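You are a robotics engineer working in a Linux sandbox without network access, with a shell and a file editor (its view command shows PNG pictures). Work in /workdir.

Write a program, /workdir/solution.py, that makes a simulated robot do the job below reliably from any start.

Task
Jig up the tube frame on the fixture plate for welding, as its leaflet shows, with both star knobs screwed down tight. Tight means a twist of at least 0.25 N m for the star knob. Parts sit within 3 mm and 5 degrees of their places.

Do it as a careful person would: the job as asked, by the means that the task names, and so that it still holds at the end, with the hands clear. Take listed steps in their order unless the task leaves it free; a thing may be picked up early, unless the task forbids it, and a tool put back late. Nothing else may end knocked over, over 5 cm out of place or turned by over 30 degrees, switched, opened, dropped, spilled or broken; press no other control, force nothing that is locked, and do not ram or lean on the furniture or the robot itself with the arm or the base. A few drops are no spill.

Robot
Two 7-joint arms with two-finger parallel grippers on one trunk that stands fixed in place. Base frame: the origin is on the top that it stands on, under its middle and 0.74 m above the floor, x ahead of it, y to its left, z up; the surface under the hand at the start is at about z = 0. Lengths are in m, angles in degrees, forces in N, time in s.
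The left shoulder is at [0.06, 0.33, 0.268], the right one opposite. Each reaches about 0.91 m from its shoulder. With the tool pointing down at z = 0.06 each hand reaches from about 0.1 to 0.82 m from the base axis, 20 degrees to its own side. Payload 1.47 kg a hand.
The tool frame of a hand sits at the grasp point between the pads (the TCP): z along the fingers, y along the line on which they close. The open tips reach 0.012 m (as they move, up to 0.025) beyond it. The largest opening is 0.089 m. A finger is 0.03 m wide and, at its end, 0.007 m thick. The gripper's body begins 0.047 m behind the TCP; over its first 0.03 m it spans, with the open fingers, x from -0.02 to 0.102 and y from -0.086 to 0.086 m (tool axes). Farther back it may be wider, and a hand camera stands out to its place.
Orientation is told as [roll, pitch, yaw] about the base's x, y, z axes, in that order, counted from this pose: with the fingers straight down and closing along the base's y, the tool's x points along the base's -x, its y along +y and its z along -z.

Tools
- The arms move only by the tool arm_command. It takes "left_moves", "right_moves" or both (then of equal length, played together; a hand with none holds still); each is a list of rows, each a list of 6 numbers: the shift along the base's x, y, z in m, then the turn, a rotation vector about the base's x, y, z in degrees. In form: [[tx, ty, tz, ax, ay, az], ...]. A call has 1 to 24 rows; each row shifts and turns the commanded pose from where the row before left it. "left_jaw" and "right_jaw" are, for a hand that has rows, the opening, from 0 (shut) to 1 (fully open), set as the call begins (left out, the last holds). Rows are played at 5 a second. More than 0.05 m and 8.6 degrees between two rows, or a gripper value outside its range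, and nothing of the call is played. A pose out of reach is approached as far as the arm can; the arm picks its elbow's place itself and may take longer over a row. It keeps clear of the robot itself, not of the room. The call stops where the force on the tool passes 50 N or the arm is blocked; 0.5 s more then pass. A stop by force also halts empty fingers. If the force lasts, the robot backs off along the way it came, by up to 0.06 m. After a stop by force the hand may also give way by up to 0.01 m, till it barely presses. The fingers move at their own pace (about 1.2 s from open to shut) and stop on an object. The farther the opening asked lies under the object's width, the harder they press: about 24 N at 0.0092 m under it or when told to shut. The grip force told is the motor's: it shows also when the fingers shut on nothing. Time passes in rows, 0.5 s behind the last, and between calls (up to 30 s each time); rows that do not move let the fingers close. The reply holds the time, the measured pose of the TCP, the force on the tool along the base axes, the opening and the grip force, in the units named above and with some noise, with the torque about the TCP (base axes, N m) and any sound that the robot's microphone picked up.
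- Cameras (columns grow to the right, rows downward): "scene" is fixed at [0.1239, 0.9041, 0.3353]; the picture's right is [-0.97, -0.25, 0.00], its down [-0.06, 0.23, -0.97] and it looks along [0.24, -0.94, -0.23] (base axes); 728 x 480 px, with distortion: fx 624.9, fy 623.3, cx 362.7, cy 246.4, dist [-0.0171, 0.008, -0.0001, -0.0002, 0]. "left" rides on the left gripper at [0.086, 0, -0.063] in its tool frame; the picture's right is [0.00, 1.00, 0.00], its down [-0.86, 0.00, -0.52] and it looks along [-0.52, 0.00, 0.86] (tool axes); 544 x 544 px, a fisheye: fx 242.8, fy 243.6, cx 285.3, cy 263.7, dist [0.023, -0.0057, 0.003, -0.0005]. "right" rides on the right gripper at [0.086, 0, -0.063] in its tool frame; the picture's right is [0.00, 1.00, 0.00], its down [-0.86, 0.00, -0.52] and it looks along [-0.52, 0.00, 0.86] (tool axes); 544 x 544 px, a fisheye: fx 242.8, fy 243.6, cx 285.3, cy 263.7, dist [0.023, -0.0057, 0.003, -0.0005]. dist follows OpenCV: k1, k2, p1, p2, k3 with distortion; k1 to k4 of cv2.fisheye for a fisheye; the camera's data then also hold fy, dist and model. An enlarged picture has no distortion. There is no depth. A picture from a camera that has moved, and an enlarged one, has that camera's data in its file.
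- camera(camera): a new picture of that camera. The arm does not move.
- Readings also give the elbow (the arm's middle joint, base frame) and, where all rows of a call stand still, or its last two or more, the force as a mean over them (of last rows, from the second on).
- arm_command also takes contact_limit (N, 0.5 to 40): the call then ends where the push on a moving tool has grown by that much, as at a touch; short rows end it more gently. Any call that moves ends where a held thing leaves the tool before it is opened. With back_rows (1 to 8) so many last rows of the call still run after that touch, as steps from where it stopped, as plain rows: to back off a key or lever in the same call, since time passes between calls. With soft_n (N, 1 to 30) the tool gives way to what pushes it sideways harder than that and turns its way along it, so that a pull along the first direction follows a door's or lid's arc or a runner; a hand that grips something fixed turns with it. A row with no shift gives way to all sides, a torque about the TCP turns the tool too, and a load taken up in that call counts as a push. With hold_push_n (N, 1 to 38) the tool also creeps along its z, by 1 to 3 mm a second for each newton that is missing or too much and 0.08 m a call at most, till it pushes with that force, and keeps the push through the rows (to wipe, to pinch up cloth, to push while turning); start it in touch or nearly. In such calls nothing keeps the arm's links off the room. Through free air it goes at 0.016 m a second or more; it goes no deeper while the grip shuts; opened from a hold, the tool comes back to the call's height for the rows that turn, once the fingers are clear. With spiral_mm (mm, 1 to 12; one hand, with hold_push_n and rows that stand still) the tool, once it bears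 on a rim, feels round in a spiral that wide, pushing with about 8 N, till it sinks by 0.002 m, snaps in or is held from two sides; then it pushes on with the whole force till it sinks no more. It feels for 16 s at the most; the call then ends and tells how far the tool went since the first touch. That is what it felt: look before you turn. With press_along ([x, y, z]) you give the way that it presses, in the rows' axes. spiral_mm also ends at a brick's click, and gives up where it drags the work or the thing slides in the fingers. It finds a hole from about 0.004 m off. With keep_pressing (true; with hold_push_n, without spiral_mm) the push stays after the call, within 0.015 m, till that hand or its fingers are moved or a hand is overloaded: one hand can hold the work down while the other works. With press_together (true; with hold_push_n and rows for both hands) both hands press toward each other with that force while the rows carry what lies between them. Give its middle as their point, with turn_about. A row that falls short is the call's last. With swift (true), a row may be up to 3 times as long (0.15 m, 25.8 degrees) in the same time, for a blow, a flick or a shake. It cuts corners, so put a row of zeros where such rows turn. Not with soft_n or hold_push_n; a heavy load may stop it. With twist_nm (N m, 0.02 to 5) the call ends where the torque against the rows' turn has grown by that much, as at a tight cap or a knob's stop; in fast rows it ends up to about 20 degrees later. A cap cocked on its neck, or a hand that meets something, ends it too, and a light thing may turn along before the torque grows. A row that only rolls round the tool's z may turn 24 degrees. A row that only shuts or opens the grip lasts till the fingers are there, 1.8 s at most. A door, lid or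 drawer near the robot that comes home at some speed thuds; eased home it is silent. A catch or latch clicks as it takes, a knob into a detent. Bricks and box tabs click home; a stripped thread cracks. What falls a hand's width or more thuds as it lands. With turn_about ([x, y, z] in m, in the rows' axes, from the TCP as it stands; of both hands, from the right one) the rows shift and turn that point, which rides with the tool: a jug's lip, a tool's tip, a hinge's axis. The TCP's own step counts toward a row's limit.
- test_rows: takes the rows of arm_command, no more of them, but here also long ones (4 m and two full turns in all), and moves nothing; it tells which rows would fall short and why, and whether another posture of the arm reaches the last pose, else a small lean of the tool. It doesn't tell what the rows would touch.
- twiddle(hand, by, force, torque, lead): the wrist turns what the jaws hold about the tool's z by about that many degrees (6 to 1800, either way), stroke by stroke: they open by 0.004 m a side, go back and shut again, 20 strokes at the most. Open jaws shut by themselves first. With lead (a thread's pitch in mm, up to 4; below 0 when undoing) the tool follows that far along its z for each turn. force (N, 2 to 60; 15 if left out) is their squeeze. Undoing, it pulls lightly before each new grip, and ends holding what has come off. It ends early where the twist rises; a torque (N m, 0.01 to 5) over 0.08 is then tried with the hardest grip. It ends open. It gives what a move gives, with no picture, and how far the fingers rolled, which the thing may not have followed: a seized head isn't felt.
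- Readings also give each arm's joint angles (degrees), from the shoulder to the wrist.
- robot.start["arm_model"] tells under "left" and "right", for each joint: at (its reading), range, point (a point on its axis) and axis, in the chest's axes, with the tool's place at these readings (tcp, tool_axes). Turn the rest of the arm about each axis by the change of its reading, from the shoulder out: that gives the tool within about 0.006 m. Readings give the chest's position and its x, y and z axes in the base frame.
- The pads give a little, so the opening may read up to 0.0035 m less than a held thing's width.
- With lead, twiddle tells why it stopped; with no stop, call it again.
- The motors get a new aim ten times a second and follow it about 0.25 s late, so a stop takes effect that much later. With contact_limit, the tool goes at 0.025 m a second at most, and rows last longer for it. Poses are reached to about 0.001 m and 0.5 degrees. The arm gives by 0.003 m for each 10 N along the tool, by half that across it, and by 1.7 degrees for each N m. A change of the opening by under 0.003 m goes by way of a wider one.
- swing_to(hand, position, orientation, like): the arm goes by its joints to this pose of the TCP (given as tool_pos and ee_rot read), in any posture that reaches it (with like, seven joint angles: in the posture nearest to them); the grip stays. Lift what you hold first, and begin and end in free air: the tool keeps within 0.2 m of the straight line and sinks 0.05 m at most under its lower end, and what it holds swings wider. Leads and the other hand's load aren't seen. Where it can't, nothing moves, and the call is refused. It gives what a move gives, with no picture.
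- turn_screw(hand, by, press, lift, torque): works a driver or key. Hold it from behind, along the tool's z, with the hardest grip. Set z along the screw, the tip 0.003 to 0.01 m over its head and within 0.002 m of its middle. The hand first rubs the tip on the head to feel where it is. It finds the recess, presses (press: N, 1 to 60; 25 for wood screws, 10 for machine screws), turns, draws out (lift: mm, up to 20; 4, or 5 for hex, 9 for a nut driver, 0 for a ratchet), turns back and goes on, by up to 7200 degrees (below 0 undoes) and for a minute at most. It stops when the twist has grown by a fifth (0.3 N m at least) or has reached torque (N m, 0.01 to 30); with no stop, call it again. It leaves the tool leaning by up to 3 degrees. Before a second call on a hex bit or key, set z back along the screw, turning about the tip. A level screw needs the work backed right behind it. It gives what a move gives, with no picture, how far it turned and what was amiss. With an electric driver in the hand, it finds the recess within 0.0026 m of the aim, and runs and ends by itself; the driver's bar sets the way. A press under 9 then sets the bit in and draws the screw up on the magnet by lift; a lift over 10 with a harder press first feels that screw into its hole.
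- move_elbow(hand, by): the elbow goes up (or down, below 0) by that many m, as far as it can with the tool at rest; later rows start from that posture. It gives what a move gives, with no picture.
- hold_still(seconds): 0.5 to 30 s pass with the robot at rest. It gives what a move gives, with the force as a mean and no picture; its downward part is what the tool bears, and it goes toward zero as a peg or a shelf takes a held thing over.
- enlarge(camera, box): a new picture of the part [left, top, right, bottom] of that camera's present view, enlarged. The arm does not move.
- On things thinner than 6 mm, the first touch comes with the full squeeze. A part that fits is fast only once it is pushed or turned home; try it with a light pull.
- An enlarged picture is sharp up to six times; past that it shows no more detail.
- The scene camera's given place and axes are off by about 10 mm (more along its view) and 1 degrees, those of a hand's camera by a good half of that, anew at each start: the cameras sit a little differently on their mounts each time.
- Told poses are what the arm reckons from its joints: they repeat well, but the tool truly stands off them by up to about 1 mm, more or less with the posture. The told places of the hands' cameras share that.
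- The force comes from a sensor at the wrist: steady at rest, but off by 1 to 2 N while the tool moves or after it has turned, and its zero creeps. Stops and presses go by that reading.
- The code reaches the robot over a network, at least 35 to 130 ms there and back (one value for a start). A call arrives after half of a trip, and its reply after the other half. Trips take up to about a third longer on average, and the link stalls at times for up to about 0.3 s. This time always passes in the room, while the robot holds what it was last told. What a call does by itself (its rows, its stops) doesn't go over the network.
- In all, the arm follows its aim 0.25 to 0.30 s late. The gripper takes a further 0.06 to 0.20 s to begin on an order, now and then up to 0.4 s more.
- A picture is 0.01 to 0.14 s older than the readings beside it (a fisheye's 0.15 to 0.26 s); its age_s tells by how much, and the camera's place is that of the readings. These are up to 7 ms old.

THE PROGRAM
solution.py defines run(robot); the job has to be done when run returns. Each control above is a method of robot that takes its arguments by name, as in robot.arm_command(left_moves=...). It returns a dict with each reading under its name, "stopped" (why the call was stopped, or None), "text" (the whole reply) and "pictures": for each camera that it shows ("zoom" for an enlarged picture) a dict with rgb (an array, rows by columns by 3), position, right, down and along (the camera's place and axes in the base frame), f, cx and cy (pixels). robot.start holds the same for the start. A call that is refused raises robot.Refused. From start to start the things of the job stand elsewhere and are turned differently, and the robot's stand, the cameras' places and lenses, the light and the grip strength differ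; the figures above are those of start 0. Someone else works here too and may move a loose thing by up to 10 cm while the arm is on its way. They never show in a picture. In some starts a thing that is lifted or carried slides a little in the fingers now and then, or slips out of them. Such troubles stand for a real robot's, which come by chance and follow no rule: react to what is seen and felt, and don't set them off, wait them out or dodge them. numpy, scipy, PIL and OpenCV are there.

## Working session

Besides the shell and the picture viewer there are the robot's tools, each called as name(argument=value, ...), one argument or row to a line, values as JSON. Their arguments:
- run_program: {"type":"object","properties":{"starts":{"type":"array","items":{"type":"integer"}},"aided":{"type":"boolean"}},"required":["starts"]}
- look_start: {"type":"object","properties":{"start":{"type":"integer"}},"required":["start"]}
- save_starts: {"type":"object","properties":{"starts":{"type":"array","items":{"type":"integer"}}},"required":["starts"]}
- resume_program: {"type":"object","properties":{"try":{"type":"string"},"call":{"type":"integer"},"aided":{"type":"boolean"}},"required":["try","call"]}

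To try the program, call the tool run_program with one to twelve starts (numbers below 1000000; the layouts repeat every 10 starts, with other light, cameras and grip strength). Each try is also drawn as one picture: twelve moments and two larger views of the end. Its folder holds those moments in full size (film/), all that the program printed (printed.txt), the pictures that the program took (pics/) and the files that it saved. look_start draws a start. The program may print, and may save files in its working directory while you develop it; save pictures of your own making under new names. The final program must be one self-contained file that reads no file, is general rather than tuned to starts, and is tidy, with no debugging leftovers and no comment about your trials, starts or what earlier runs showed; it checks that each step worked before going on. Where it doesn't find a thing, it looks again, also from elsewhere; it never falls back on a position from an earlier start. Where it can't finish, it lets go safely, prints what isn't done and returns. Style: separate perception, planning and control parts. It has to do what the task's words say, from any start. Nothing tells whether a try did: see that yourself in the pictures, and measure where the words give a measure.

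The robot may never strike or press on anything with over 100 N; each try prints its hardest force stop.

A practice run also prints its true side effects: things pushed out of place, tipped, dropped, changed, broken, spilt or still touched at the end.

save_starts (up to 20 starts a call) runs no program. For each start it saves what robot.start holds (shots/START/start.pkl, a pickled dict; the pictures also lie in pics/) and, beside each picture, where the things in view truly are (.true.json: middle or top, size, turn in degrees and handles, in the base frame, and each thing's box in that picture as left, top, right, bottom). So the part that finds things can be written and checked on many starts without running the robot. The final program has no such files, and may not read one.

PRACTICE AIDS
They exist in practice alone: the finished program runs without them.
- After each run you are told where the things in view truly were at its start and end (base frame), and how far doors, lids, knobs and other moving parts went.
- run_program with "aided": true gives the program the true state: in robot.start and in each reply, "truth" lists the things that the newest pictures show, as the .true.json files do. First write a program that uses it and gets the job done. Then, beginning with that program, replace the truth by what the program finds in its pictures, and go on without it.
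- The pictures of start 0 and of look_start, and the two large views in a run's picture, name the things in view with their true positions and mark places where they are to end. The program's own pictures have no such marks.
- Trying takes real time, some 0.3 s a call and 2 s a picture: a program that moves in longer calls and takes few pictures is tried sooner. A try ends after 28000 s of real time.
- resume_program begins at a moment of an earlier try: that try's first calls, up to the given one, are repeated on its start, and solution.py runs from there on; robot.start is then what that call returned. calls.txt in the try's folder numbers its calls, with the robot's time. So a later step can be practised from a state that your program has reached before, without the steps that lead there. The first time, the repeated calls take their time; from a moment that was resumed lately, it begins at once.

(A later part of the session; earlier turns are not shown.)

run_program(
  starts=[32,33,34,36],
  aided=true,
)

```text
start 32: the program ran to its end; ended at 2498 s after 1299 calls; force stops 0; side effects: none; picture: runs/021_start32/film.png
truly, at the start (base frame, m): stop pin middle [0.227, -0.19, 0.029], turned -90.0 degrees; stop pin middle [0.227, -0.242, 0.029], turned -90.0 degrees; stop pin middle [0.227, -0.294, 0.029], turned -90.0 degrees; stop pin middle [0.279, -0.19, 0.029], turned -90.0 degrees; stop pin middle [0.279, -0.242, 0.029], turned -90.0 degrees; stop pin middle [0.279, -0.294, 0.029], turned -90.0 degrees; long tube middle [0.285, 0.214, 0.01], turned -5.0 degrees; short tube middle [0.248, 0.311, 0.01], turned 4.0 degrees; corner gusset middle [0.373, -0.202, 0.016], turned -90.0 degrees; clamp bar middle [0.445, -0.294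, 0.006], turned 0.0 degrees; clamp washer middle [0.334, -0.21, 0.014], turned -90.0 degrees; long tube middle [0.319, 0.263, 0.01], turned -2.0 degrees; short tube middle [0.269, 0.357, 0.01], turned 1.0 degrees; corner gusset middle [0.373, -0.282, 0.016], turned -90.0 degrees; clamp bar middle [0.498, -0.249, 0.006], turned -6.0 degrees; clamp washer middle [0.334, -0.272, 0.014], turned -90.0 degrees
truly, at the end (base frame, m): stop pin middle [0.427, 0.09, 0.039], turned -89.0 degrees; stop pin middle [0.427, -0.06, 0.039], turned -90.0 degrees; stop pin middle [0.327, -0.11, 0.039], turned -90.0 degrees; stop pin middle [0.327, 0.14, 0.039], turned -90.0 degrees; stop pin middle [0.227, 0.09, 0.039], turned -90.0 degrees; stop pin middle [0.227, -0.06, 0.039], turned -90.0 degrees; long tube middle [0.249, 0.015, 0.044], turned -90.0 degrees; short tube middle [0.328, -0.088, 0.044], turned 0.0 degrees; corner gusset middle [0.377, -0.06, 0.038], turned 45.0 degrees; clamp bar middle [0.327, -0.034, 0.06], turned 90.0 degrees; long tube middle [0.405, 0.015, 0.044], turned 90.0 degrees; short tube middle [0.328, 0.118, 0.044], turned 180.0 degrees; corner gusset middle [0.277, 0.09, 0.038], turned -135.0 degrees; clamp bar middle [0.327, 0.065, 0.06], turned -90.0 degrees; clamp washer middle [0.328, -0.035, 0.068], turned -1.0 degrees; star knob middle [0.327, 0.065, 0.08], turned 75.0 degrees
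Trying again: the star knob slipped out of the fingers.
Trying again: the star knob did not go into its place.
Trying again: the star knob did not go into its place.
Trying again: the star knob did not go into its place.
Trying again: the star knob did not go into its place.
Trying again: the hands cannot get at the star knob.
Trying again: the hands cannot get at the star knob.
Trying again: the right arm fell short.
Trying again: the star knob did not go into its place.
Trying again: the star knob did not go into its place.
Traceback (most recent call last):
  File "solution.py", line 2182, in run
    if not STATE: return plain_run(robot)
                         ~~~~~~~~~^^^^^^^
  File "solution.py", line 2114, in run
    job.work()
    ~~~~~~~~^^
  File "solution.py", line 1802, in work
    self.fill_all()
    ~~~~~~~~~~~~~^^
  File "solution.py", line 1813, in fill_all
    self.advance(place)
    ~~~~~~~~~~~~^^^^^^^
  File "solution.py", line 2195, in advance
    now[0] = self.bench.places.index(place); return plain_advance(self, place)
                                                    ~~~~~~~~~~~~~^^^^^^^^^^^^^
  File "solution.py", line 1824, in advance
    self.scout.find_lacking()
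    ~~~~~~~~~~~~~~~~~~~~~~~^^
  File "solution.py", line 1733, in find_lacking
    while self.bench.lacks(kind) and self.search(kind, spot):
                                     ~~~~~~~~~~~^^^^^^^^^^^^
  File "solution.py", line 1716, in search
    close = self.look_from(arm, close_eyes(middle), middle, kind.span + 0.025)
  File "solution.py", line 1688, in look_from
    views.append(arm.look() if point is None else arm.look_at(point, radius))
                                                  ~~~~~~~~~~~^^^^^^^^^^^^^^^
  File "solution.py", line 1581, in look_at
    return self.view(self.robot.enlarge(camera=self.side, box=box)["pictures"]["zoom"])
                     ~~~~~~~~~~~~~~~~~~^^^^^^^^^^^^^^^^^^^^^^^^^^^
  File "solution.py", line 2139, in call
    if s.n > s.cap or time.time() > s.end: raise SystemExit("CAP")
                                           ^^^^^^^^^^^^^^^^^^^^^^^
SystemExit: CAP

start 33: the program ran to its end; ended at 1118 s after 638 calls; force stops 0; side effects: none; picture: runs/021_start33/film.png
truly, at the start (base frame, m): stop pin middle [0.227, -0.19, 0.029], turned -90.0 degrees; stop pin middle [0.227, -0.242, 0.029], turned -90.0 degrees; stop pin middle [0.227, -0.294, 0.029], turned -90.0 degrees; stop pin middle [0.279, -0.19, 0.029], turned -90.0 degrees; stop pin middle [0.279, -0.242, 0.029], turned -90.0 degrees; stop pin middle [0.279, -0.294, 0.029], turned -90.0 degrees; long tube middle [0.329, 0.193, 0.01], turned 0.0 degrees; short tube middle [0.341, 0.309, 0.01], turned 3.0 degrees; corner gusset middle [0.373, -0.202, 0.016], turned -90.0 degrees; clamp bar middle [0.44, -0.288, 0.006], turned 2.0 degrees; clamp washer middle [0.334, -0.21, 0.014], turned -90.0 degrees; long tube middle [0.323, 0.236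, 0.01], turned 0.0 degrees; short tube middle [0.258, 0.366, 0.01], turned 0.0 degrees; corner gusset middle [0.373, -0.282, 0.016], turned -90.0 degrees; clamp bar middle [0.495, -0.275, 0.006], turned -7.0 degrees; clamp washer middle [0.334, -0.272, 0.014], turned -90.0 degrees
truly, at the end (base frame, m): stop pin middle [0.427, 0.09, 0.039], turned -90.0 degrees; stop pin middle [0.427, -0.06, 0.039], turned -88.0 degrees; stop pin middle [0.327, -0.11, 0.039], turned -90.0 degrees; stop pin middle [0.327, 0.14, 0.039], turned -89.0 degrees; stop pin middle [0.227, 0.09, 0.039], turned -90.0 degrees; stop pin middle [0.227, -0.06, 0.039], turned -90.0 degrees; long tube middle [0.249, 0.015, 0.044], turned -90.0 degrees; short tube middle [0.328, -0.088, 0.044], turned -1.0 degrees; corner gusset middle [0.377, -0.061, 0.038], turned 45.0 degrees; clamp bar middle [0.327, 0.066, 0.06], turned 90.0 degrees; clamp washer middle [0.327, 0.065, 0.068], turned -90.0 degrees; long tube middle [0.405, 0.015, 0.044], turned 90.0 degrees; short tube middle [0.327, 0.118, 0.044], turned 180.0 degrees; corner gusset middle [0.277, 0.09, 0.038], turned -135.0 degrees; clamp bar middle [0.327, -0.035, 0.06], turned -90.0 degrees; clamp washer middle [0.328, -0.035, 0.068], turned -90.0 degrees
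Trying again: the fingers missed the clamp bar.
Trying again: the clamp bar slipped out of the fingers.
The frame is jigged up.

start 34: the program ran to its end; ended at 1388 s after 719 calls; force stops 0; side effects: none; picture: runs/021_start34/film.png
truly, at the start (base frame, m): stop pin middle [0.227, -0.19, 0.029], turned -90.0 degrees; stop pin middle [0.227, -0.242, 0.029], turned -90.0 degrees; stop pin middle [0.227, -0.294, 0.029], turned -90.0 degrees; stop pin middle [0.279, -0.19, 0.029], turned -90.0 degrees; stop pin middle [0.279, -0.242, 0.029], turned -90.0 degrees; stop pin middle [0.279, -0.294, 0.029], turned -90.0 degrees; long tube middle [0.334, 0.208, 0.01], turned 6.0 degrees; short tube middle [0.352, 0.311, 0.01], turned -2.0 degrees; corner gusset middle [0.373, -0.202, 0.016], turned -90.0 degrees; clamp bar middle [0.442, -0.257, 0.006], turned 0.0 degrees; clamp washer middle [0.334, -0.21, 0.014], turned -90.0 degrees; long tube middle [0.312, 0.26, 0.01], turned 1.0 degrees; short tube middle [0.302, 0.359, 0.01], turned -4.0 degrees; corner gusset middle [0.373, -0.282, 0.016], turned -90.0 degrees; clamp bar middle [0.494, -0.233, 0.006], turned -2.0 degrees; clamp washer middle [0.334, -0.272, 0.014], turned -90.0 degrees
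truly, at the end (base frame, m): stop pin middle [0.427, 0.09, 0.039], turned -95.0 degrees; stop pin middle [0.427, -0.06, 0.039], turned -106.0 degrees; stop pin middle [0.327, -0.11, 0.039], turned -90.0 degrees; stop pin middle [0.327, 0.14, 0.039], turned -90.0 degrees; stop pin middle [0.227, 0.09, 0.039], turned -90.0 degrees; stop pin middle [0.227, -0.06, 0.039], turned -88.0 degrees; long tube middle [0.25, 0.015, 0.044], turned -90.0 degrees; short tube middle [0.328, -0.088, 0.044], turned -1.0 degrees; corner gusset middle [0.376, -0.061, 0.038], turned 44.0 degrees; clamp bar middle [0.327, 0.065, 0.06], turned 90.0 degrees; clamp washer middle [0.328, 0.065, 0.068], turned -90.0 degrees; long tube middle [0.404, 0.014, 0.044], turned 90.0 degrees; short tube middle [0.327, 0.118, 0.044], turned 180.0 degrees; corner gusset middle [0.277, 0.09, 0.038], turned -135.0 degrees; clamp bar middle [0.327, -0.035, 0.06], turned 90.0 degrees; clamp washer middle [0.327, -0.034, 0.068], turned -90.0 degrees
Trying again: the clamp bar slipped out of the fingers.
Trying again: the star knob did not come tight on its seat.
The frame is jigged up.

start 36: the program ran to its end; ended at 1007 s after 565 calls; force stops 0; side effects: none; picture: runs/021_start36/film.png
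truly, at the start (base frame, m): stop pin middle [0.227, -0.19, 0.029], turned -90.0 degrees; stop pin middle [0.227, -0.242, 0.029], turned -90.0 degrees; stop pin middle [0.227, -0.294, 0.029], turned -90.0 degrees; stop pin middle [0.279, -0.19, 0.029], turned -90.0 degrees; stop pin middle [0.279, -0.242, 0.029], turned -90.0 degrees; stop pin middle [0.279, -0.294, 0.029], turned -90.0 degrees; long tube middle [0.274, 0.213, 0.01], turned -3.0 degrees; short tube middle [0.317, 0.309, 0.01], turned 3.0 degrees; corner gusset middle [0.373, -0.202, 0.016], turned -90.0 degrees; clamp bar middle [0.441, -0.269, 0.006], turned 2.0 degrees; clamp washer middle [0.334, -0.21, 0.014], turned -90.0 degrees; long tube middle [0.317, 0.258, 0.01], turned 0.0 degrees; short tube middle [0.32, 0.349, 0.01], turned 0.0 degrees; corner gusset middle [0.373, -0.282, 0.016], turned -90.0 degrees; clamp bar middle [0.503, -0.289, 0.006], turned 1.0 degrees; clamp washer middle [0.334, -0.272, 0.014], turned -90.0 degrees
truly, at the end (base frame, m): stop pin middle [0.427, 0.09, 0.039], turned -90.0 degrees; stop pin middle [0.427, -0.06, 0.039], turned -89.0 degrees; stop pin middle [0.327, -0.11, 0.039], turned -90.0 degrees; stop pin middle [0.327, 0.14, 0.039], turned -90.0 degrees; stop pin middle [0.227, 0.09, 0.039], turned -90.0 degrees; stop pin middle [0.227, -0.06, 0.039], turned -90.0 degrees; long tube middle [0.249, 0.015, 0.044], turned -90.0 degrees; short tube middle [0.327, -0.088, 0.044], turned 0.0 degrees; corner gusset middle [0.377, -0.06, 0.038], turned 45.0 degrees; clamp bar middle [0.327, 0.065, 0.06], turned 90.0 degrees; clamp washer middle [0.327, 0.064, 0.068], turned -90.0 degrees; long tube middle [0.405, 0.015, 0.044], turned 90.0 degrees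; short tube middle [0.329, 0.118, 0.044], turned 180.0 degrees; corner gusset middle [0.278, 0.09, 0.038], turned -135.0 degrees; clamp bar middle [0.328, -0.035, 0.06], turned 90.0 degrees; clamp washer middle [0.327, -0.035, 0.068], turned -90.0 degrees
Trying again: the star knob slipped out of the fingers.
The frame is jigged up.
```

```bash
cd /workdir && ls && ls runs | tail -20 && wc -l src/* && cat dev/lg.sh
```

```text
dev
pics
runs
shots
solution.py
src
start0
015_start20
016_start4
017_start21
017_start22
017_start23
018_start21
018_start22
019_start24
019_start25
019_start26
019_start27
019_start28
019_start29
019_start30
019_start31
020_start0
021_start32
021_start33
021_start34
021_start36
   325 src/a_model.py
   548 src/b_perception.py
   538 src/c_planning.py
   191 src/d_control.py
   515 src/e_job.py
    71 src/z_dev.py
  2188 total
#!/bin/bash
# lg.sh run pattern
grep -v 'TEXT arm_command \["' runs/$1/log.txt | sed 's/sup 1.00 weak 1.00 sides 1.00/OK/; s/ sides 1.00//; s/views /v/; s/, /,/g; s/\([0-9]\.[0-9][0-9][0-9][0-9]\)[0-9]*/\1/g' | grep -E "${2:-.}" | cut -c1-${3:-140}
```

```bash
cd /workdir && cat src/e_job.py
```

```text
# ======================================================================================
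# The job: looking
# ======================================================================================


class Scout:
    """Moves the cameras about, and keeps the bench up to date."""

    def __init__(self, team):
        self.team, self.bench = team, None

    def arm(self, side):
        return self.team.use(side, self.bench.plate)

    def set_up(self):
        """Find the plate, calibrate both cameras on it, and find the parts and what is in the way."""
        self.bench = Bench(self.find_the_plate())
        views = self.calibrate("left") + self.survey("left") + self.calibrate("right") + self.survey("right")
        self.bench.map_fixed_things(find_leaflet_feet(views, self.bench.plate))
        self.bench.last_seen = {kind: self.bench.plate[:3, 3] for kind in KINDS if self.bench.lacks(kind)}
        log("set up", P(self.bench.plate), [kind.name for kind in self.bench.last_seen])

    def find_the_plate(self):
        def views():
            for arm in self.team.arms.values():
                yield arm.view(arm.lens)
            for x, y, arm in itertools.product((0.35, 0.45), (0.15, 0.3), self.team.arms.values()):
                arm.travel(np.array([x, OUTWARD[arm.side] * y, 0.3, 0, 0, 0]), rest=3)
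                yield arm.look()

        for plate in map(find_plate, views()):
            if plate is not None:
                return make_pose(*plate[:2, 3], PLATE_HEIGHT, yaw=yaw_of(plate))
        raise Mishap("the fixture plate was not found")

    def calibrate(self, side):
        """Measure how a camera sits on its hand; the left arm's reckoning of the plate leads."""
        arm, views, plates = self.arm(side), [], []
        stances = calibration_stances(self.bench.plate, side)
        for stance in stances + [raised(stance, 0.03) for stance in stances]:
            if len(views) < len(stances):
                arm.travel(stance, rest=3)
                view = arm.look()
                plate = find_plate(view)
                if plate is not None:
                    views.append(view)
                    plates.append(plate)
        if len(views) < 3:
            raise Mishap(f"the {side} camera does not make out the plate")
        arm.mount_error, plate = calibrate(views, plates)
        log("calibrated", side, P(arm.mount_error), P(plate), len(views))
        if side == "left":
            self.bench = Bench(make_pose(*plate[:2, 3], PLATE_HEIGHT, yaw=yaw_of(plate)))
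        arm.frame = plate @ inverse(self.bench.plate)
        for view in views:
            view.camera = inverse(arm.frame) @ view.camera @ arm.mount_error
        return views

    def survey(self, side):
        """Look over one side of the table and note the parts that stand there."""
        arm, views = self.arm(side), []
        stances = survey_stances(self.bench.plate, side)
        for stance in stances:
            arm.travel(stance, opening=FULL_OPENING, rest=3)
            views.append(arm.look())
        centre = np.mean(stances, axis=0)[:2] - [0.03, 0]
        found = [(Part(kind, fit.pose), fit) for kind in KINDS
                 for fit in find_parts(views, kind, centre, 0.3, RACK_FLOORS.get(kind, 0.0))]
        for part in distinct(found):
            if self.bench.side_of(part.middle) == side and self.bench.is_new(part):
                self.bench.note(part)
        log("survey", side, [(p.kind.name[-3:], *np.round(1e3 * p.pose[:3, 3]).astype(int).tolist()) for p in self.bench.loose])
        return views

    def look_from(self, arm, eyes, point=None, radius=None):
        """Pictures from the eyes that the arm can get to, enlarged if a point and a radius are given."""
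        views, obstacles = [], self.bench.obstacles()
        for eye in eyes:
            stances = viewing_stances(eye, obstacles, arm.side, arm.stance[5])
            stance = next((stance for stance in stances if arm.can_reach(*route(arm.stance, stance))), None)
            try:
                if stance is not None:
                    arm.travel(stance, opening=FULL_OPENING, rest=3)
                    views.append(arm.look() if point is None else arm.look_at(point, radius))
            except Stuck:
                arm.unwind()
        return views

    def measure(self, views, expected, freedom=AT_REST):
        """The fit of a part that should lie about as expected."""
        if not views:
            return Fit(expected.pose)
        screens = self.bench.screens(expected.cloud[:, 2].max() + 0.003)
        return refit([view.behind(screens) for view in views], expected.kind.edges_at(expected.pose), expected.pose, freedom, 6)

    def strays(self, views, kind, centre, reach, hints):
        fits = find_strays(views, kind, centre, reach, self.bench, hints) if len(views) > 1 else []
        log("  strays", kind.name, len(views), [M(kind, fit) for fit in fits[:3]])
        return fits

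    def search(self, kind, last_seen):
        """Look for a lacking part, where it was last and then all over the table; returns whether one was made out."""
        doubtful, places = [], self.bench.open_places(kind)
        for spot in search_spots(self.bench.plate, last_seen):
            arm = self.arm(self.bench.side_of(spot))
            views = self.look_from(arm, eyes_around(spot, 0.08, 0.24))
            log("SEARCH", kind.name, np.round(spot, 3), keep(self.bench, kind, spot, views, None))
            for rough in self.strays(views, kind, spot, 0.16, [place.pose for place in places])[:3]:
                middle = apply(rough.pose, kind.middle)
                if rough.merit + rough.relief < 0.95 or any(Part(kind, fit.pose).holds(middle) for fit in doubtful):
                    continue
                close = self.look_from(arm, close_eyes(middle), middle, kind.span + 0.025)
                log("  close", keep(self.bench, kind, middle, close, rough.pose))
                upright = [self.measure(close, place) for place in places if place.holds(middle, 0.008)]
                fits = [fit for fit in self.strays(close, kind, middle, 0.02, [rough.pose])[:1] if fit.relief > 0.18]
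                for fit in [fit for fit in upright if fit.sound and fit.support > 0.9] + fits:
                    if fit.merit > 0.92:
                        self.bench.note(Part(kind, fit.pose))
                        return True
                    doubtful.append(fit)
        likely = [fit for fit in doubtful if fit.merit > 0.8]
        if likely:
            self.bench.note(Part(kind, max(likely, key=lambda fit: fit.merit + fit.relief).pose))
        return bool(likely)

    def find_lacking(self):
        """Search for the parts that were lost sight of."""
        for kind, spot in self.bench.last_seen.items():
            while self.bench.lacks(kind) and self.search(kind, spot):
                pass
        self.bench.last_seen.clear()

    def inspect(self, arm, expected):
        """Note where a part is that should lie as expected, after looking from other sides too if in doubt."""
        kind, middle, found = expected.kind, expected.middle, []
        radius = kind.span + 0.012
        others = (self.look_from(arm, [eye], middle, radius) for eye in close_eyes(middle)[:3])
        for views in itertools.chain([[arm.look_at(middle, radius)]], others):
            fit = self.measure(views, expected)
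            log("  inspect", P(inverse(expected.pose) @ fit.pose), F(fit)[3])
            found += [fit.pose] * bool(fit.sound)
            if len(found) > 1 or found and sits_at(expected, found[0], 0.0015):
                break
        if found:
            self.bench.note(Part(kind, min(found, key=lambda pose: misplacement(expected, pose))))

    def has_left(self, views, part, spot):
        """Whether the views show that a part is no longer at a spot."""
        fit = self.measure(views, part, SEATED)
        log("  review", part.kind.name, P(inverse(spot.pose) @ fit.pose), F(fit)[3])
        return not sits_at(spot, fit.pose, 0.0025) if fit.sound else fit.sides > 0.7 and fit.support < 0.55

    def look_round(self, spot):
        """Check that the loose parts near a spot are still where they were."""
        views = self.look_from(self.arm(self.bench.side_of(spot)), eyes_around(spot, 0.08, 0.24))
        for part in self.bench.loose_near(spot[None], 0.1):
            if self.has_left(views, part, part):
                self.bench.lose(part)

    def review(self):
        """Check from all round that the seated parts are still in their places, and look closer at those in doubt."""
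        bench, arm = self.bench, self.arm(self.team.busy.side)
        views = self.look_from(arm, eyes_around(bench.plate[:3, 3], 0.11, 0.24))
        for place, part in list(bench.seated.items()):
            if part.kind is not KNOB and self.has_left(views, part, place):
                bench.lose(part)
                self.inspect(arm, place)


# ======================================================================================
# The job: handling
# ======================================================================================

TIGHTENING_TWIST = 0.4
PROOF_TWIST = 0.3
MOST_TRIES = 16  # for one place
MOST_SWEEPS = 3
MOST_SECONDS = 7200


class Job:
    def __init__(self, robot):
        self.robot = robot
        self.team = Team(robot)
        self.scout = Scout(self.team)
        self.shunned = []       # poses of the tool in which a grasp failed
        self.drags = []
        self.sweeps = 0         # of the whole table, for parts that were not found where they were last
        self.disturbed = False  # whether seated parts may have been shifted since the last review

    @property
    def bench(self):
        return self.scout.bench

    def work(self):
        """Fill the places in the leaflet's order, whatever has become of the parts meanwhile."""
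        self.scout.set_up()
        self.fill_all()

    def fill_all(self):
        tries = dict.fromkeys(self.bench.places, 0)
        while place := self.bench.next_place():
            tries[place] += 1
            if tries[place] > MOST_TRIES or self.sweeps > MOST_SWEEPS or self.team.busy.reply["t"] > MOST_SECONDS:
                raise Mishap(f"no way was found to fit a {place.kind.name}")
            self.bench.tolerance = tolerance_for(place.kind, tries[place])
            log("STEP", self.bench.places.index(place), place.kind.name, tries[place], dump(self))
            try:
                self.advance(place)
            except (Mishap, self.robot.Refused) as mishap:
                print(f"Trying again: {mishap}.")
                log("MISHAP", mishap)
                self.recover(mishap)

    def advance(self, place):
        """Take the next step toward filling a place."""
        bench = self.bench
        for spot in [spot for kind, spot in bench.last_seen.items() if self.disturbed and bench.lacks(kind)]:
            self.scout.look_round(spot)
        self.scout.find_lacking()
        begun = {part.kind for part in bench.seated.values()}
        if (self.disturbed or place.kind is BAR and BAR not in begun) and LONG_TUBE in begun and KNOB not in begun:
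            self.scout.review()
            self.scout.find_lacking()
        self.disturbed = False
        if place is not bench.next_place():
            return
        part = bench.part_for(place)
        if part is None:
            self.sweeps += 1
            self.scout.search(place.kind, bench.plate[:3, 3])
        elif not (self.push_home(part, place) or self.bring(part, place) or self.make_room(bench.uppermost(part))):
            bench.lose(part)
            self.shunned.clear()
            raise Stuck(f"the hands cannot get at the {part.kind.name}")

    def choose(self, part, plan, way):
        """The first of the planned options whose way an arm can go, the nearer arm first: (arm, option)."""
        for side in self.bench.sides_for(part.middle):
            options = list(itertools.islice(plan(side, self.team.arms[side].stance[5]), 80))
            log("  options", side, len(options))
            if options:
                arm, refused = self.scout.arm(side), set()
                for option in options:
                    first, *others = way(option)
                    if first.tobytes() not in refused:
                        if arm.can_reach(*route(arm.stance, first), *others):
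                            log("  chose", side, S(first), S(others[-1]), len(refused))
                            return arm, option
                        if not arm.can_reach(*route(arm.stance, first)):
                            refused.add(first.tobytes())
        return None, None

    def way_of(self, transfer):
        return [transfer.take, *carrying_route(transfer.grasp, transfer.take, transfer.put, self.bench)]

    # ---- to the place

    def bring(self, part, place):
        """Move a part straight to its place, or a gusset to just short of it; returns whether there was a way."""
        kind, bench = part.kind, self.bench
        if bench.uppermost(part) is not part:
            return False
        target, obstacles = bench.target_for(place), bench.obstacles(part)
        arm, transfer = self.choose(
            part, lambda side, yaw: plan_transfers(part, target, obstacles, side, yaw, self.shunned), self.way_of)
        if arm is None:
            return False
        self.grip(arm, part, transfer)
        if kind is KNOB and on_stud(part, place):
            arm.load = None
            self.screw_down(arm, place, raised(arm.stance, place.pose[2, 3] - part.pose[2, 3]))
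            return True
        self.lift(arm)
        above = raised(transfer.put, kind.entry + 0.013)
        arm.move(*carrying_route(transfer.grasp, arm.stance, above, bench), step=0.03, rest=3)
        for nudge in (0, 0.001, -0.001):
            goal = self.aim(arm, transfer) + np.r_[nudge * place.pose[:3, 0], 0, 0, 0] * (kind in TUBES)
            if self.lower(arm, target, goal):
                break
            self.disturbed = True
            arm.move(raised(arm.stance, goal[2] + kind.entry + 0.013 - arm.stance[2]), step=0.01, rest=3)
        else:
            raise Mishap(f"the {kind.name} did not go into its place")
        bench.last_seen[kind] = target.middle
        if kind is KNOB:
            arm.load = None
            self.screw_down(arm, place, goal)
        else:
            arm.let_go(kind.width)
            self.scout.inspect(arm, target)
        return True

    def grip(self, arm, part, transfer):
        """Come over a part, see that it is still there, and close the fingers on it."""
        kind, grasp, take = part.kind, transfer.grasp, transfer.take
        depth, level = grasp.depth(take), tilt_of(part.pose) < 3
        opening = opening_for(grasp.width, tool_pose(take), self.bench.obstacles(part))
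        arm.travel(backed(take, depth + 0.035), opening=opening, rest=3)
        self.bench.lose(part)
        expected = tool_pose(take) @ inverse(grasp.tool)
        view = arm.look_at(part.middle, kind.span + 0.012)
        fit = self.scout.measure([view], Part(kind, expected), AT_REST if level else NEARLY_KNOWN)
        log("  before grasp", P(inverse(expected) @ fit.pose), F(fit)[3], round(opening, 4), round(depth, 4))
        self.shunned.append(tool_pose(take))
        if fit.sound or fit.support > 0.7 and not level:
            take = stance_of(fit.pose @ grasp.tool, take[5])
        elif level and sum(np.linalg.norm(tool[:2, 3] - part.middle[:2]) < kind.span + 0.01 for tool in self.shunned) == 1:
            raise Mishap(f"the {kind.name} is not where it was")
        arm.feel(*(backed(take, depth + height) for height in (0.01, 0.006, 0.002)), take)
        log("  down", S(arm.stance - take), bool(arm.reply["stopped"]), arm.reading("contact_force"), "j4", arm.reading("joint angles")[3])
        if arm.stance[2] - take[2] > 0.002:
            raise Mishap(f"the fingers met something on their way to the {kind.name}")
        arm.grip(0)
        log("  shut", arm.opening, grasp.width)
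        if abs(arm.opening - grasp.width) > 0.0025:
            arm.grip(opening)
            raise Mishap(f"the fingers missed the {kind.name}")
        arm.load = grasp

    def lift(self, arm):
        grasp = arm.load
        if arm.feel(raised(arm.stance, grasp.kind.shank + 0.005), force=20):
            arm.let_go(grasp.width)
            raise Mishap(f"the {grasp.kind.name} is caught")
        self.shunned.clear()

    def aim(self, arm, transfer):
        """See the held part and the plate together; returns the stance that brings one to its place on the other."""
        kind, bench = arm.load.kind, self.bench
        expected = arm.tool @ inverse(transfer.grasp.tool)
        ends = (-1, 1) if kind in TUBES else (0,)
        spots = apply(expected, [kind.middle + [end * (kind.radius - 0.015), 0, 0] for end in ends])
        wide = arm.look()
        close = [arm.look_at(spot, min(kind.radius, 0.02) + 0.018) for spot in spots if kind not in TUBES or wide.shows(spot[None])]
        held = fit_in_hand([wide] * kind.is_long + close, kind, expected, arm.tool)
        log("  in hand", P(inverse(expected) @ held.pose), F(held)[3], len(close))
        if held.support < 0.65:
            raise Mishap(f"the {kind.name} cannot be made out in the fingers")
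        arm.load = Grasp(kind, inverse(held.pose) @ arm.tool, kind.width)
        screens = bench.screens() + [Part(kind, held.pose).screen]
        plate = fit_edges([view.behind(screens) for view in [wide, *close]], PLATE_EDGES, bench.plate, RECKONING, 0.0015)
        target = plate.pose @ inverse(bench.plate) @ tool_pose(transfer.put) @ inverse(transfer.grasp.tool)
        log("  local plate", np.round(1e3 * (target - tool_pose(transfer.put) @ inverse(transfer.grasp.tool))[:3, 3], 2), F(plate)[3])
        return stance_of(target @ arm.load.tool, transfer.put[5])

    def lower(self, arm, place, goal):
        """Bring the held part down; returns whether it went into its place, or a knob onto its thread."""
        arm.feel(*descent(goal, place))
        log("  lowered", S(arm.stance - goal), bool(arm.reply["stopped"]), arm.reading("contact_force"))
        if place.kind is KNOB:
            return self.start_thread(arm, place)
        if arm.stance[2] - goal[2] > 0.0015 and place.kind in (PIN, BAR, WASHER):
            arm.command([STILL] * 6, hold_push_n=10, spiral_mm=2)
            log("  pushed home", S(arm.stance - goal), arm.reading("contact_force"), arm.reply["stopped"])
        return arm.stance[2] - goal[2] < 0.002

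    def push_home(self, gusset, place):
        """Push a gusset that lies before its corner into it; returns whether there was a way."""
        if gusset.kind is not GUSSET or not before_corner(gusset, place):
            return False
        obstacles = self.bench.obstacles(gusset)
        arm, push = self.choose(gusset, lambda side, yaw: plan_gusset_push(gusset, place, obstacles, side, yaw), list)
        if arm is None:
            return False
        first, last = push
        arm.travel(raised(first, 0.055), opening=0)
        arm.grip(0)
        self.bench.lose(gusset)
        arm.move(raised(first, 0.018))
        arm.feel(raised(first, 0.014), raised(first, 0.01), first)
        if arm.stance[2] - first[2] > 0.004:
            raise Mishap("the fingers met something behind the gusset")
        arm.feel(last, force=4)
        log("  pushed", S(arm.stance - last), bool(arm.reply["stopped"]), arm.reading("contact_force"))
        back = arm.stance + 0.004 * (first - last) / np.linalg.norm((first - last)[:3])
        arm.move(back, raised(back, 0.06), step=0.015, rest=3)
        self.scout.inspect(arm, place)
        return True

    # ---- the knobs

    def start_thread(self, arm, place):
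        """Press the knob on the stud and turn it as far as the wrist goes; a light pull tells whether it has taken."""
        first, axis = arm.stance, make_pose(*place.pose[:3, 3])
        turns = np.arange(0, YAW_RANGE[arm.side][0] + 20 - first[5], -15)
        way = [stance_of(axis @ make_pose(yaw=turn) @ inverse(axis) @ arm.tool, first[5] + turn) for turn in turns]
        arm.follow(way, 0.01, hold_push_n=5, twist_nm=PROOF_TWIST)
        log("  started", S(arm.stance - first), arm.reply["stopped"], arm.reading("contact_force"), arm.reading("moment"))
        here = arm.stance
        taken = arm.follow([raised(here, 0.007)], 0.005, contact_limit=12) or arm.stance[2] - here[2] < 0.0018
        log("  pull", S(arm.stance - first), taken, arm.reading("contact_force"))
        if taken:
            arm.move(np.r_[axis[:2, 3], here[2] + 0.001, 0, 0, here[5]])
        else:
            arm.move(raised(here, 0.012), raised(first, 0.012))
        return taken

    def screw_down(self, arm, place, goal):
        """Screw the knob tight and prove it; one that is tight above its seat is taken off again."""
        any(arm.twiddle(1800, TIGHTENING_TWIST) for _ in range(5))
        log("  twiddled", S(arm.stance - goal), arm.reply["stopped"], arm.reading("moment"))
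        arm.grip(0)
        here = arm.stance
        tight = arm.follow([here - [0, 0, 0, 0, 0, turn] for turn in range(1, 16)], 0.01, twist_nm=PROOF_TWIST)
        log("  twist", arm.opening, S(arm.stance - here), tight, arm.reading("moment"))
        down = here[2] - goal[2] < 0.003
        if tight and not down:
            arm.twiddle(-1800, 2 * TIGHTENING_TWIST)
        arm.let_go(KNOB.width)
        if not (tight and down):
            raise Mishap("the star knob did not come tight on its seat")
        self.bench.seated[place] = Part(KNOB, place.pose)

    # ---- out of trouble

    def make_room(self, part):
        """Set aside a part or what hems it in, or else drag it clear; returns whether there was a way."""
        bench, self.disturbed = self.bench, True

        def is_in_the_way(other):
            obstacles = bench.obstacles(part, other)
            return other is not part and any(next(plan_set_asides(part, bench.plate, obstacles, side, 0, self.shunned), None)
                                             for side in bench.sides_for(part.middle))

        return (self.set_aside(part) or any(map(self.set_aside, filter(is_in_the_way, bench.loose_near(part.cloud, 0.02))))
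                or self.drag(part))

    def set_aside(self, part):
        """Set a part on a free spot, more nearly upright; returns whether there was a way."""
        plate, obstacles = self.bench.plate, self.bench.obstacles(part)
        arm, transfer = self.choose(
            part, lambda side, yaw: plan_set_asides(part, plate, obstacles, side, yaw, self.shunned), self.way_of)
        if arm is not None:
            self.grip(arm, part, transfer)
            self.lift(arm)
            self.set_down(arm, transfer.put)
        return arm is not None

    def set_down(self, arm, put):
        grasp = arm.load
        arm.move(*carrying_route(grasp, arm.stance, raised(put, 0.014), self.bench), step=0.03)
        self.bench.last_seen[grasp.kind] = apply(tool_pose(put), grasp.load.mean(0))
        arm.feel(raised(put, 0.004), raised(put, -0.006), force=3)
        log("  set down", S(arm.stance - put), bool(arm.reply["stopped"]), arm.reading("contact_force"))
        arm.let_go(grasp.width)

    def drag(self, part):
        """Draw a part along under shut fingers; returns whether there was a way."""
        plate, obstacles = self.bench.plate, self.bench.obstacles(part)
        arm, drag = self.choose(part, lambda side, yaw: plan_drags(part, plate, obstacles, side, yaw, self.drags), list)
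        if arm is None:
            return False
        first, last = drag
        self.drags.append(drag)
        arm.travel(raised(first, 0.03), opening=0)
        arm.grip(0)
        self.bench.lose(part)
        if arm.feel(raised(first, 0.012), raised(first, -0.004), force=3):
            log("  drag from", S(arm.stance - first))
            pressing = raised(arm.stance, -0.003)
            arm.follow([pressing, pressing + last - first], 0.005, contact_limit=16)
        log("  dragged", S(arm.stance - first), S(last - first), arm.reply["stopped"], arm.reading("contact_force"))
        self.bench.last_seen[part.kind] = arm.stance[:3]
        arm.move(raised(arm.stance, 0.03), step=0.015)
        return True

    def recover(self, mishap):
        """Put down what the hand still holds, and get the hand clear."""
        arm, self.disturbed = self.team.busy, True
        with contextlib.suppress(Mishap, self.robot.Refused):
            if arm.holding:
                self.put_away(arm)
        if arm.load:
            self.bench.last_seen[arm.load.kind] = arm.stance[:3]
            held, width, arm.load = arm.holding, arm.load.width, None
            if held:
                arm.follow([raised(arm.stance, -arm.stance[2])], 0.005, contact_limit=5)
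                arm.grip(width + 2 * RELEASE_GAP)
        arm.follow([backed(arm.stance, 0.04)], 0.015)
        if isinstance(mishap, Stuck):
            arm.unwind()

    def put_away(self, arm):
        """Set the held part on a free spot, as it now hangs in the fingers."""
        grasp, here = arm.load, arm.stance
        lie = arm.tool @ inverse(grasp.tool)
        lie = np.eye(4) if tilt_of(lie) < 20 else lie
        for put in free_puts(grasp, lie, here, self.bench.plate, self.bench.obstacles(), arm.side):
            if arm.can_reach(*carrying_route(grasp, here, put, self.bench)):
                return self.set_down(arm, put)

    def finish(self):
        """Take a last look, draw both hands clear, and tell what is not done."""
        bench = self.bench
        if bench is None:
            return
        try:
            self.scout.review()
            self.team.busy.travel(rest_stance(bench.plate, self.team.busy.side))
        except (Mishap, self.robot.Refused) as mishap:
            self.recover(mishap)
        undone = [place.kind.name for place in bench.places if place not in bench.seated]
        print("Not in place: " + ", ".join(undone) if undone else "The frame is jigged up.")


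def run(robot):
    job = Job(robot)
    try:
        job.work()
    except (Mishap, robot.Refused) as mishap:
        print(f"Giving up: {mishap}.")
    job.finish()
```

```bash
cd /workdir && cat src/d_control.py
```

```text
# ======================================================================================
# Control
# ======================================================================================

STILL = [0.0] * 6
MOST_ROWS = 24
GRAIN = np.array([0.0008, 0.0008, 0.0008, 0.3, 0.3, 0.3])  # of the motors' aim; misses under it are hardly chased
UNCHASED = np.array([0.65, 0.65, 0.65, 1, 1, 1])


class Mishap(Exception):
    """A step did not go as planned."""


class Stuck(Mishap):
    """An arm did not get where it was sent."""


class Arm:
    """One arm with its hand and camera. Its stances are told in the frame that both arms share."""

    def __init__(self, robot, side):
        self.robot, self.side = robot, side
        self.reply = robot.start
        self.frame = np.eye(4)      # the shared frame, as this arm reckons it
        self.yaw = self.reading("ee_rot")[2]
        self.mount = inverse(self.tool) @ camera_pose(robot.start["pictures"][side])
        self.mount_error = np.eye(4)
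        self.lens = robot.start["pictures"][side]
        self.load = None            # the grasp on the part that it carries
        self.slack = np.zeros(6)    # how far it stands off the stance that it is reckoned to be aimed at
        self.home = {"position": self.reading("tool_pos").tolist(), "orientation": self.reading("ee_rot").tolist(),
                     "like": self.reading("joint angles").tolist()}

    def reading(self, name):
        return np.asarray(self.reply[f"{self.side}_{name}"], float)

    @property
    def tool(self):
        return inverse(self.frame) @ tool_pose(np.r_[self.reading("tool_pos"), self.reading("ee_rot")])

    @property
    def stance(self):
        return stance_of(self.tool, self.yaw)

    @property
    def opening(self):
        return float(self.reading("opening"))

    @property
    def holding(self):
        return self.load is not None and self.opening > self.load.width - 0.0028

    def waypoints(self, stances, step, turn):
        """The way from the present stance through the given ones, cut into short steps."""
        way = [self.stance - self.slack]
        for stance in stances:
            change = stance - way[-1]
            count = int(max(np.linalg.norm(change[:3]) / step, np.linalg.norm(change[3:]) / turn)) + 1
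            way += list(np.linspace(way[-1], stance, count + 1)[1:])
        return way

    def rows(self, way):
        poses = [self.frame @ tool_pose(stance) for stance in way]
        return [np.r_[b[:3, 3] - a[:3, 3], Rotation.from_matrix(b[:3, :3] @ a[:3, :3].T).as_rotvec(degrees=True)].tolist()
                for a, b in zip(poses, poses[1:])]

    def command(self, rows, opening=None, **options):
        """Play rows; returns why they were stopped, if they were."""
        if opening is not None:
            options[f"{self.side}_jaw"] = float(np.clip(opening / FULL_OPENING, 0, 1))
        self.reply = self.robot.arm_command(**{f"{self.side}_moves": rows}, **options)
        stopped = self.reply["stopped"]
        if self.load and (not self.holding or "left the tool" in (stopped or "")):
            raise Mishap(f"the {self.load.kind.name} slipped out of the fingers")
        return stopped

    def can_reach(self, *stances):
        rows = self.rows(self.waypoints(stances, 1.0, 90))
        try:
            return "would fall short" not in self.robot.test_rows(**{f"{self.side}_moves": rows})["text"]
        except self.robot.Refused:
            return False

    def follow(self, stances, step, rest=0, opening=None, **options):
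        """Go through the stances and stand for `rest` rows; returns why that was stopped, if it was."""
        way = self.waypoints(stances, step, 8.0)
        way += [way[-1]] * rest
        self.slack = np.zeros(6)
        for first in range(0, len(way) - 1, MOST_ROWS):
            leg = way[first:first + MOST_ROWS + 1]
            self.yaw = (min(stance[5] for stance in leg) + max(stance[5] for stance in leg)) / 2
            stopped = self.command(self.rows(leg), None if first else opening, **options)
            self.yaw = self.stance[5]
            if stopped:
                return stopped
        miss = self.stance - way[-1]
        self.slack = UNCHASED * miss * (np.abs(miss) < GRAIN)
        return None

    def check_arrival(self, stance):
        miss = np.abs(self.stance - stance) / GRAIN
        if miss.max() > (4 if "out of reach" in self.reply["text"] else 16):
            log("SHORT", S(self.stance), S(stance), self.reading("contact_force"), self.reading("joint angles"))
            raise Stuck(f"the {self.side} arm fell short")

    def move(self, *stances, step=0.04, rest=0, opening=None):
        """Go through free air."""
        if self.follow(stances, step, rest, opening):
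            log("BLOCKED", S(self.stance), S(stances[-1]), self.reading("contact_force"), self.reading("joint angles"))
            raise Stuck(f"the {self.side} arm was blocked")
        self.check_arrival(stances[-1])

    def feel(self, *stances, force=5.0):
        """Go slowly, making up at each stance for the arm's sag; returns whether a touch ended it."""
        for stance in stances:
            if self.follow([stance], 0.005, contact_limit=force):
                return True
            self.check_arrival(stance)
        return False

    def travel(self, stance, opening=None, rest=0):
        """Take the empty hand up to travelling height, across, and to the stance."""
        self.move(*route(self.stance, stance), opening=opening, rest=rest)

    @property
    def wound_up(self):
        """Whether the shoulder's joints have wandered toward their ends."""
        return np.abs(self.reading("joint angles")[[0, 2]]).max() > 135

    def unwind(self):
        """Go up, and swing back into the posture that the arm began in."""
        self.follow([raised(self.stance, 0.28 - self.stance[2])], 0.04)
        with contextlib.suppress(self.robot.Refused):
            self.reply = self.robot.swing_to(hand=self.side, **self.home)
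            self.yaw = self.home["orientation"][2]

    def grip(self, opening):
        self.command([STILL], opening)

    def let_go(self, width):
        """Open just enough, and draw the fingers off the part."""
        self.load = None
        self.grip(width + 2 * RELEASE_GAP)
        self.move(backed(self.stance, 0.055), step=0.015, rest=3)

    def twiddle(self, by, twist):
        """Turn what the jaws hold along its thread; returns whether it came tight."""
        roll = self.reading("joint angles")[6]
        self.reply = self.robot.twiddle(hand=self.side, by=by, lead=THREAD_PITCH_MM * np.sign(by), torque=twist)
        self.yaw += OUTWARD[self.side] * (self.reading("joint angles")[6] - roll)
        return "torque asked" in (self.reply["stopped"] or "")

    def view(self, picture):
        return View(picture, inverse(self.frame) @ camera_pose(picture) @ self.mount_error, self.tool, self.opening)

    def look(self):
        return self.view(self.robot.camera(camera=self.side)["pictures"][self.side])

    def look_at(self, point, radius):
        """A picture of what lies within the radius of a point, enlarged where that is small."""
        local = apply(inverse(self.tool @ self.mount @ self.mount_error), point)
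        half = max(45.0, self.lens["f"] * radius / np.linalg.norm(local))
        if half > 130:
            return self.look()
        column, row = np.clip(to_pixels(self.lens, local), half, len(self.lens["rgb"]) - half)
        box = [round(float(edge)) for edge in (column - half, row - half, column + half, row + half)]
        return self.view(self.robot.enlarge(camera=self.side, box=box)["pictures"]["zoom"])


class Team:
    """Both arms: one works while the other keeps out of its way."""

    def __init__(self, robot):
        self.arms = {side: Arm(robot, side) for side in OUTWARD}
        self.busy = self.arms["left"]
        self.parked = None

    def use(self, side, plate):
        arm, other = self.arms[side], self.arms["left" if side == "right" else "right"]
        if self.busy.wound_up:
            log("UNWIND", self.busy.reading("joint angles"))
            self.busy.unwind()
        if other is not self.parked:
            self.busy = other
            other.travel(rest_stance(plate, other.side))
            self.parked = other
        self.busy = arm
        return arm
```

```bash
cd /workdir && grep -n "STEP 1[67]\|STEP 1[89]" runs/021_start32/log.txt | head -40 | cut -c1-140; ls runs/021_start32 | head -30
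```

```text
196:428 625 STEP 16 star knob 1
211:457 801 STEP 17 star knob 1
219:470 819 STEP 17 star knob 2
246:565 999 STEP 17 star knob 3
273:663 1197 STEP 17 star knob 4
300:752 1380 STEP 17 star knob 5
327:841 1558 STEP 17 star knob 6
341:899 1680 STEP 17 star knob 7
353:933 1750 STEP 17 star knob 8
365:966 1816 STEP 17 star knob 9
378:1012 1905 STEP 17 star knob 10
383:1017 1918 STEP 17 star knob 11
413:1122 2138 STEP 17 star knob 12
440:1220 2331 STEP 17 star knob 13
454:1278 2446 STEP 17 star knob 14
calls.txt
film
film.png
log.txt
pics
printed.txt
seek_0494.pkl
seek_0509.pkl
seek_0591.pkl
seek_0606.pkl
seek_0681.pkl
seek_0696.pkl
seek_0770.pkl
seek_0785.pkl
seek_0859.pkl
seek_0874.pkl
seek_0918.pkl
seek_0930.pkl
seek_0951.pkl
seek_0963.pkl
seek_0984.pkl
seek_0996.pkl
seek_1038.pkl
seek_1050.pkl
seek_1065.pkl
seek_1148.pkl
seek_1163.pkl
seek_1238.pkl
seek_1253.pkl
seek_1297.pkl
```

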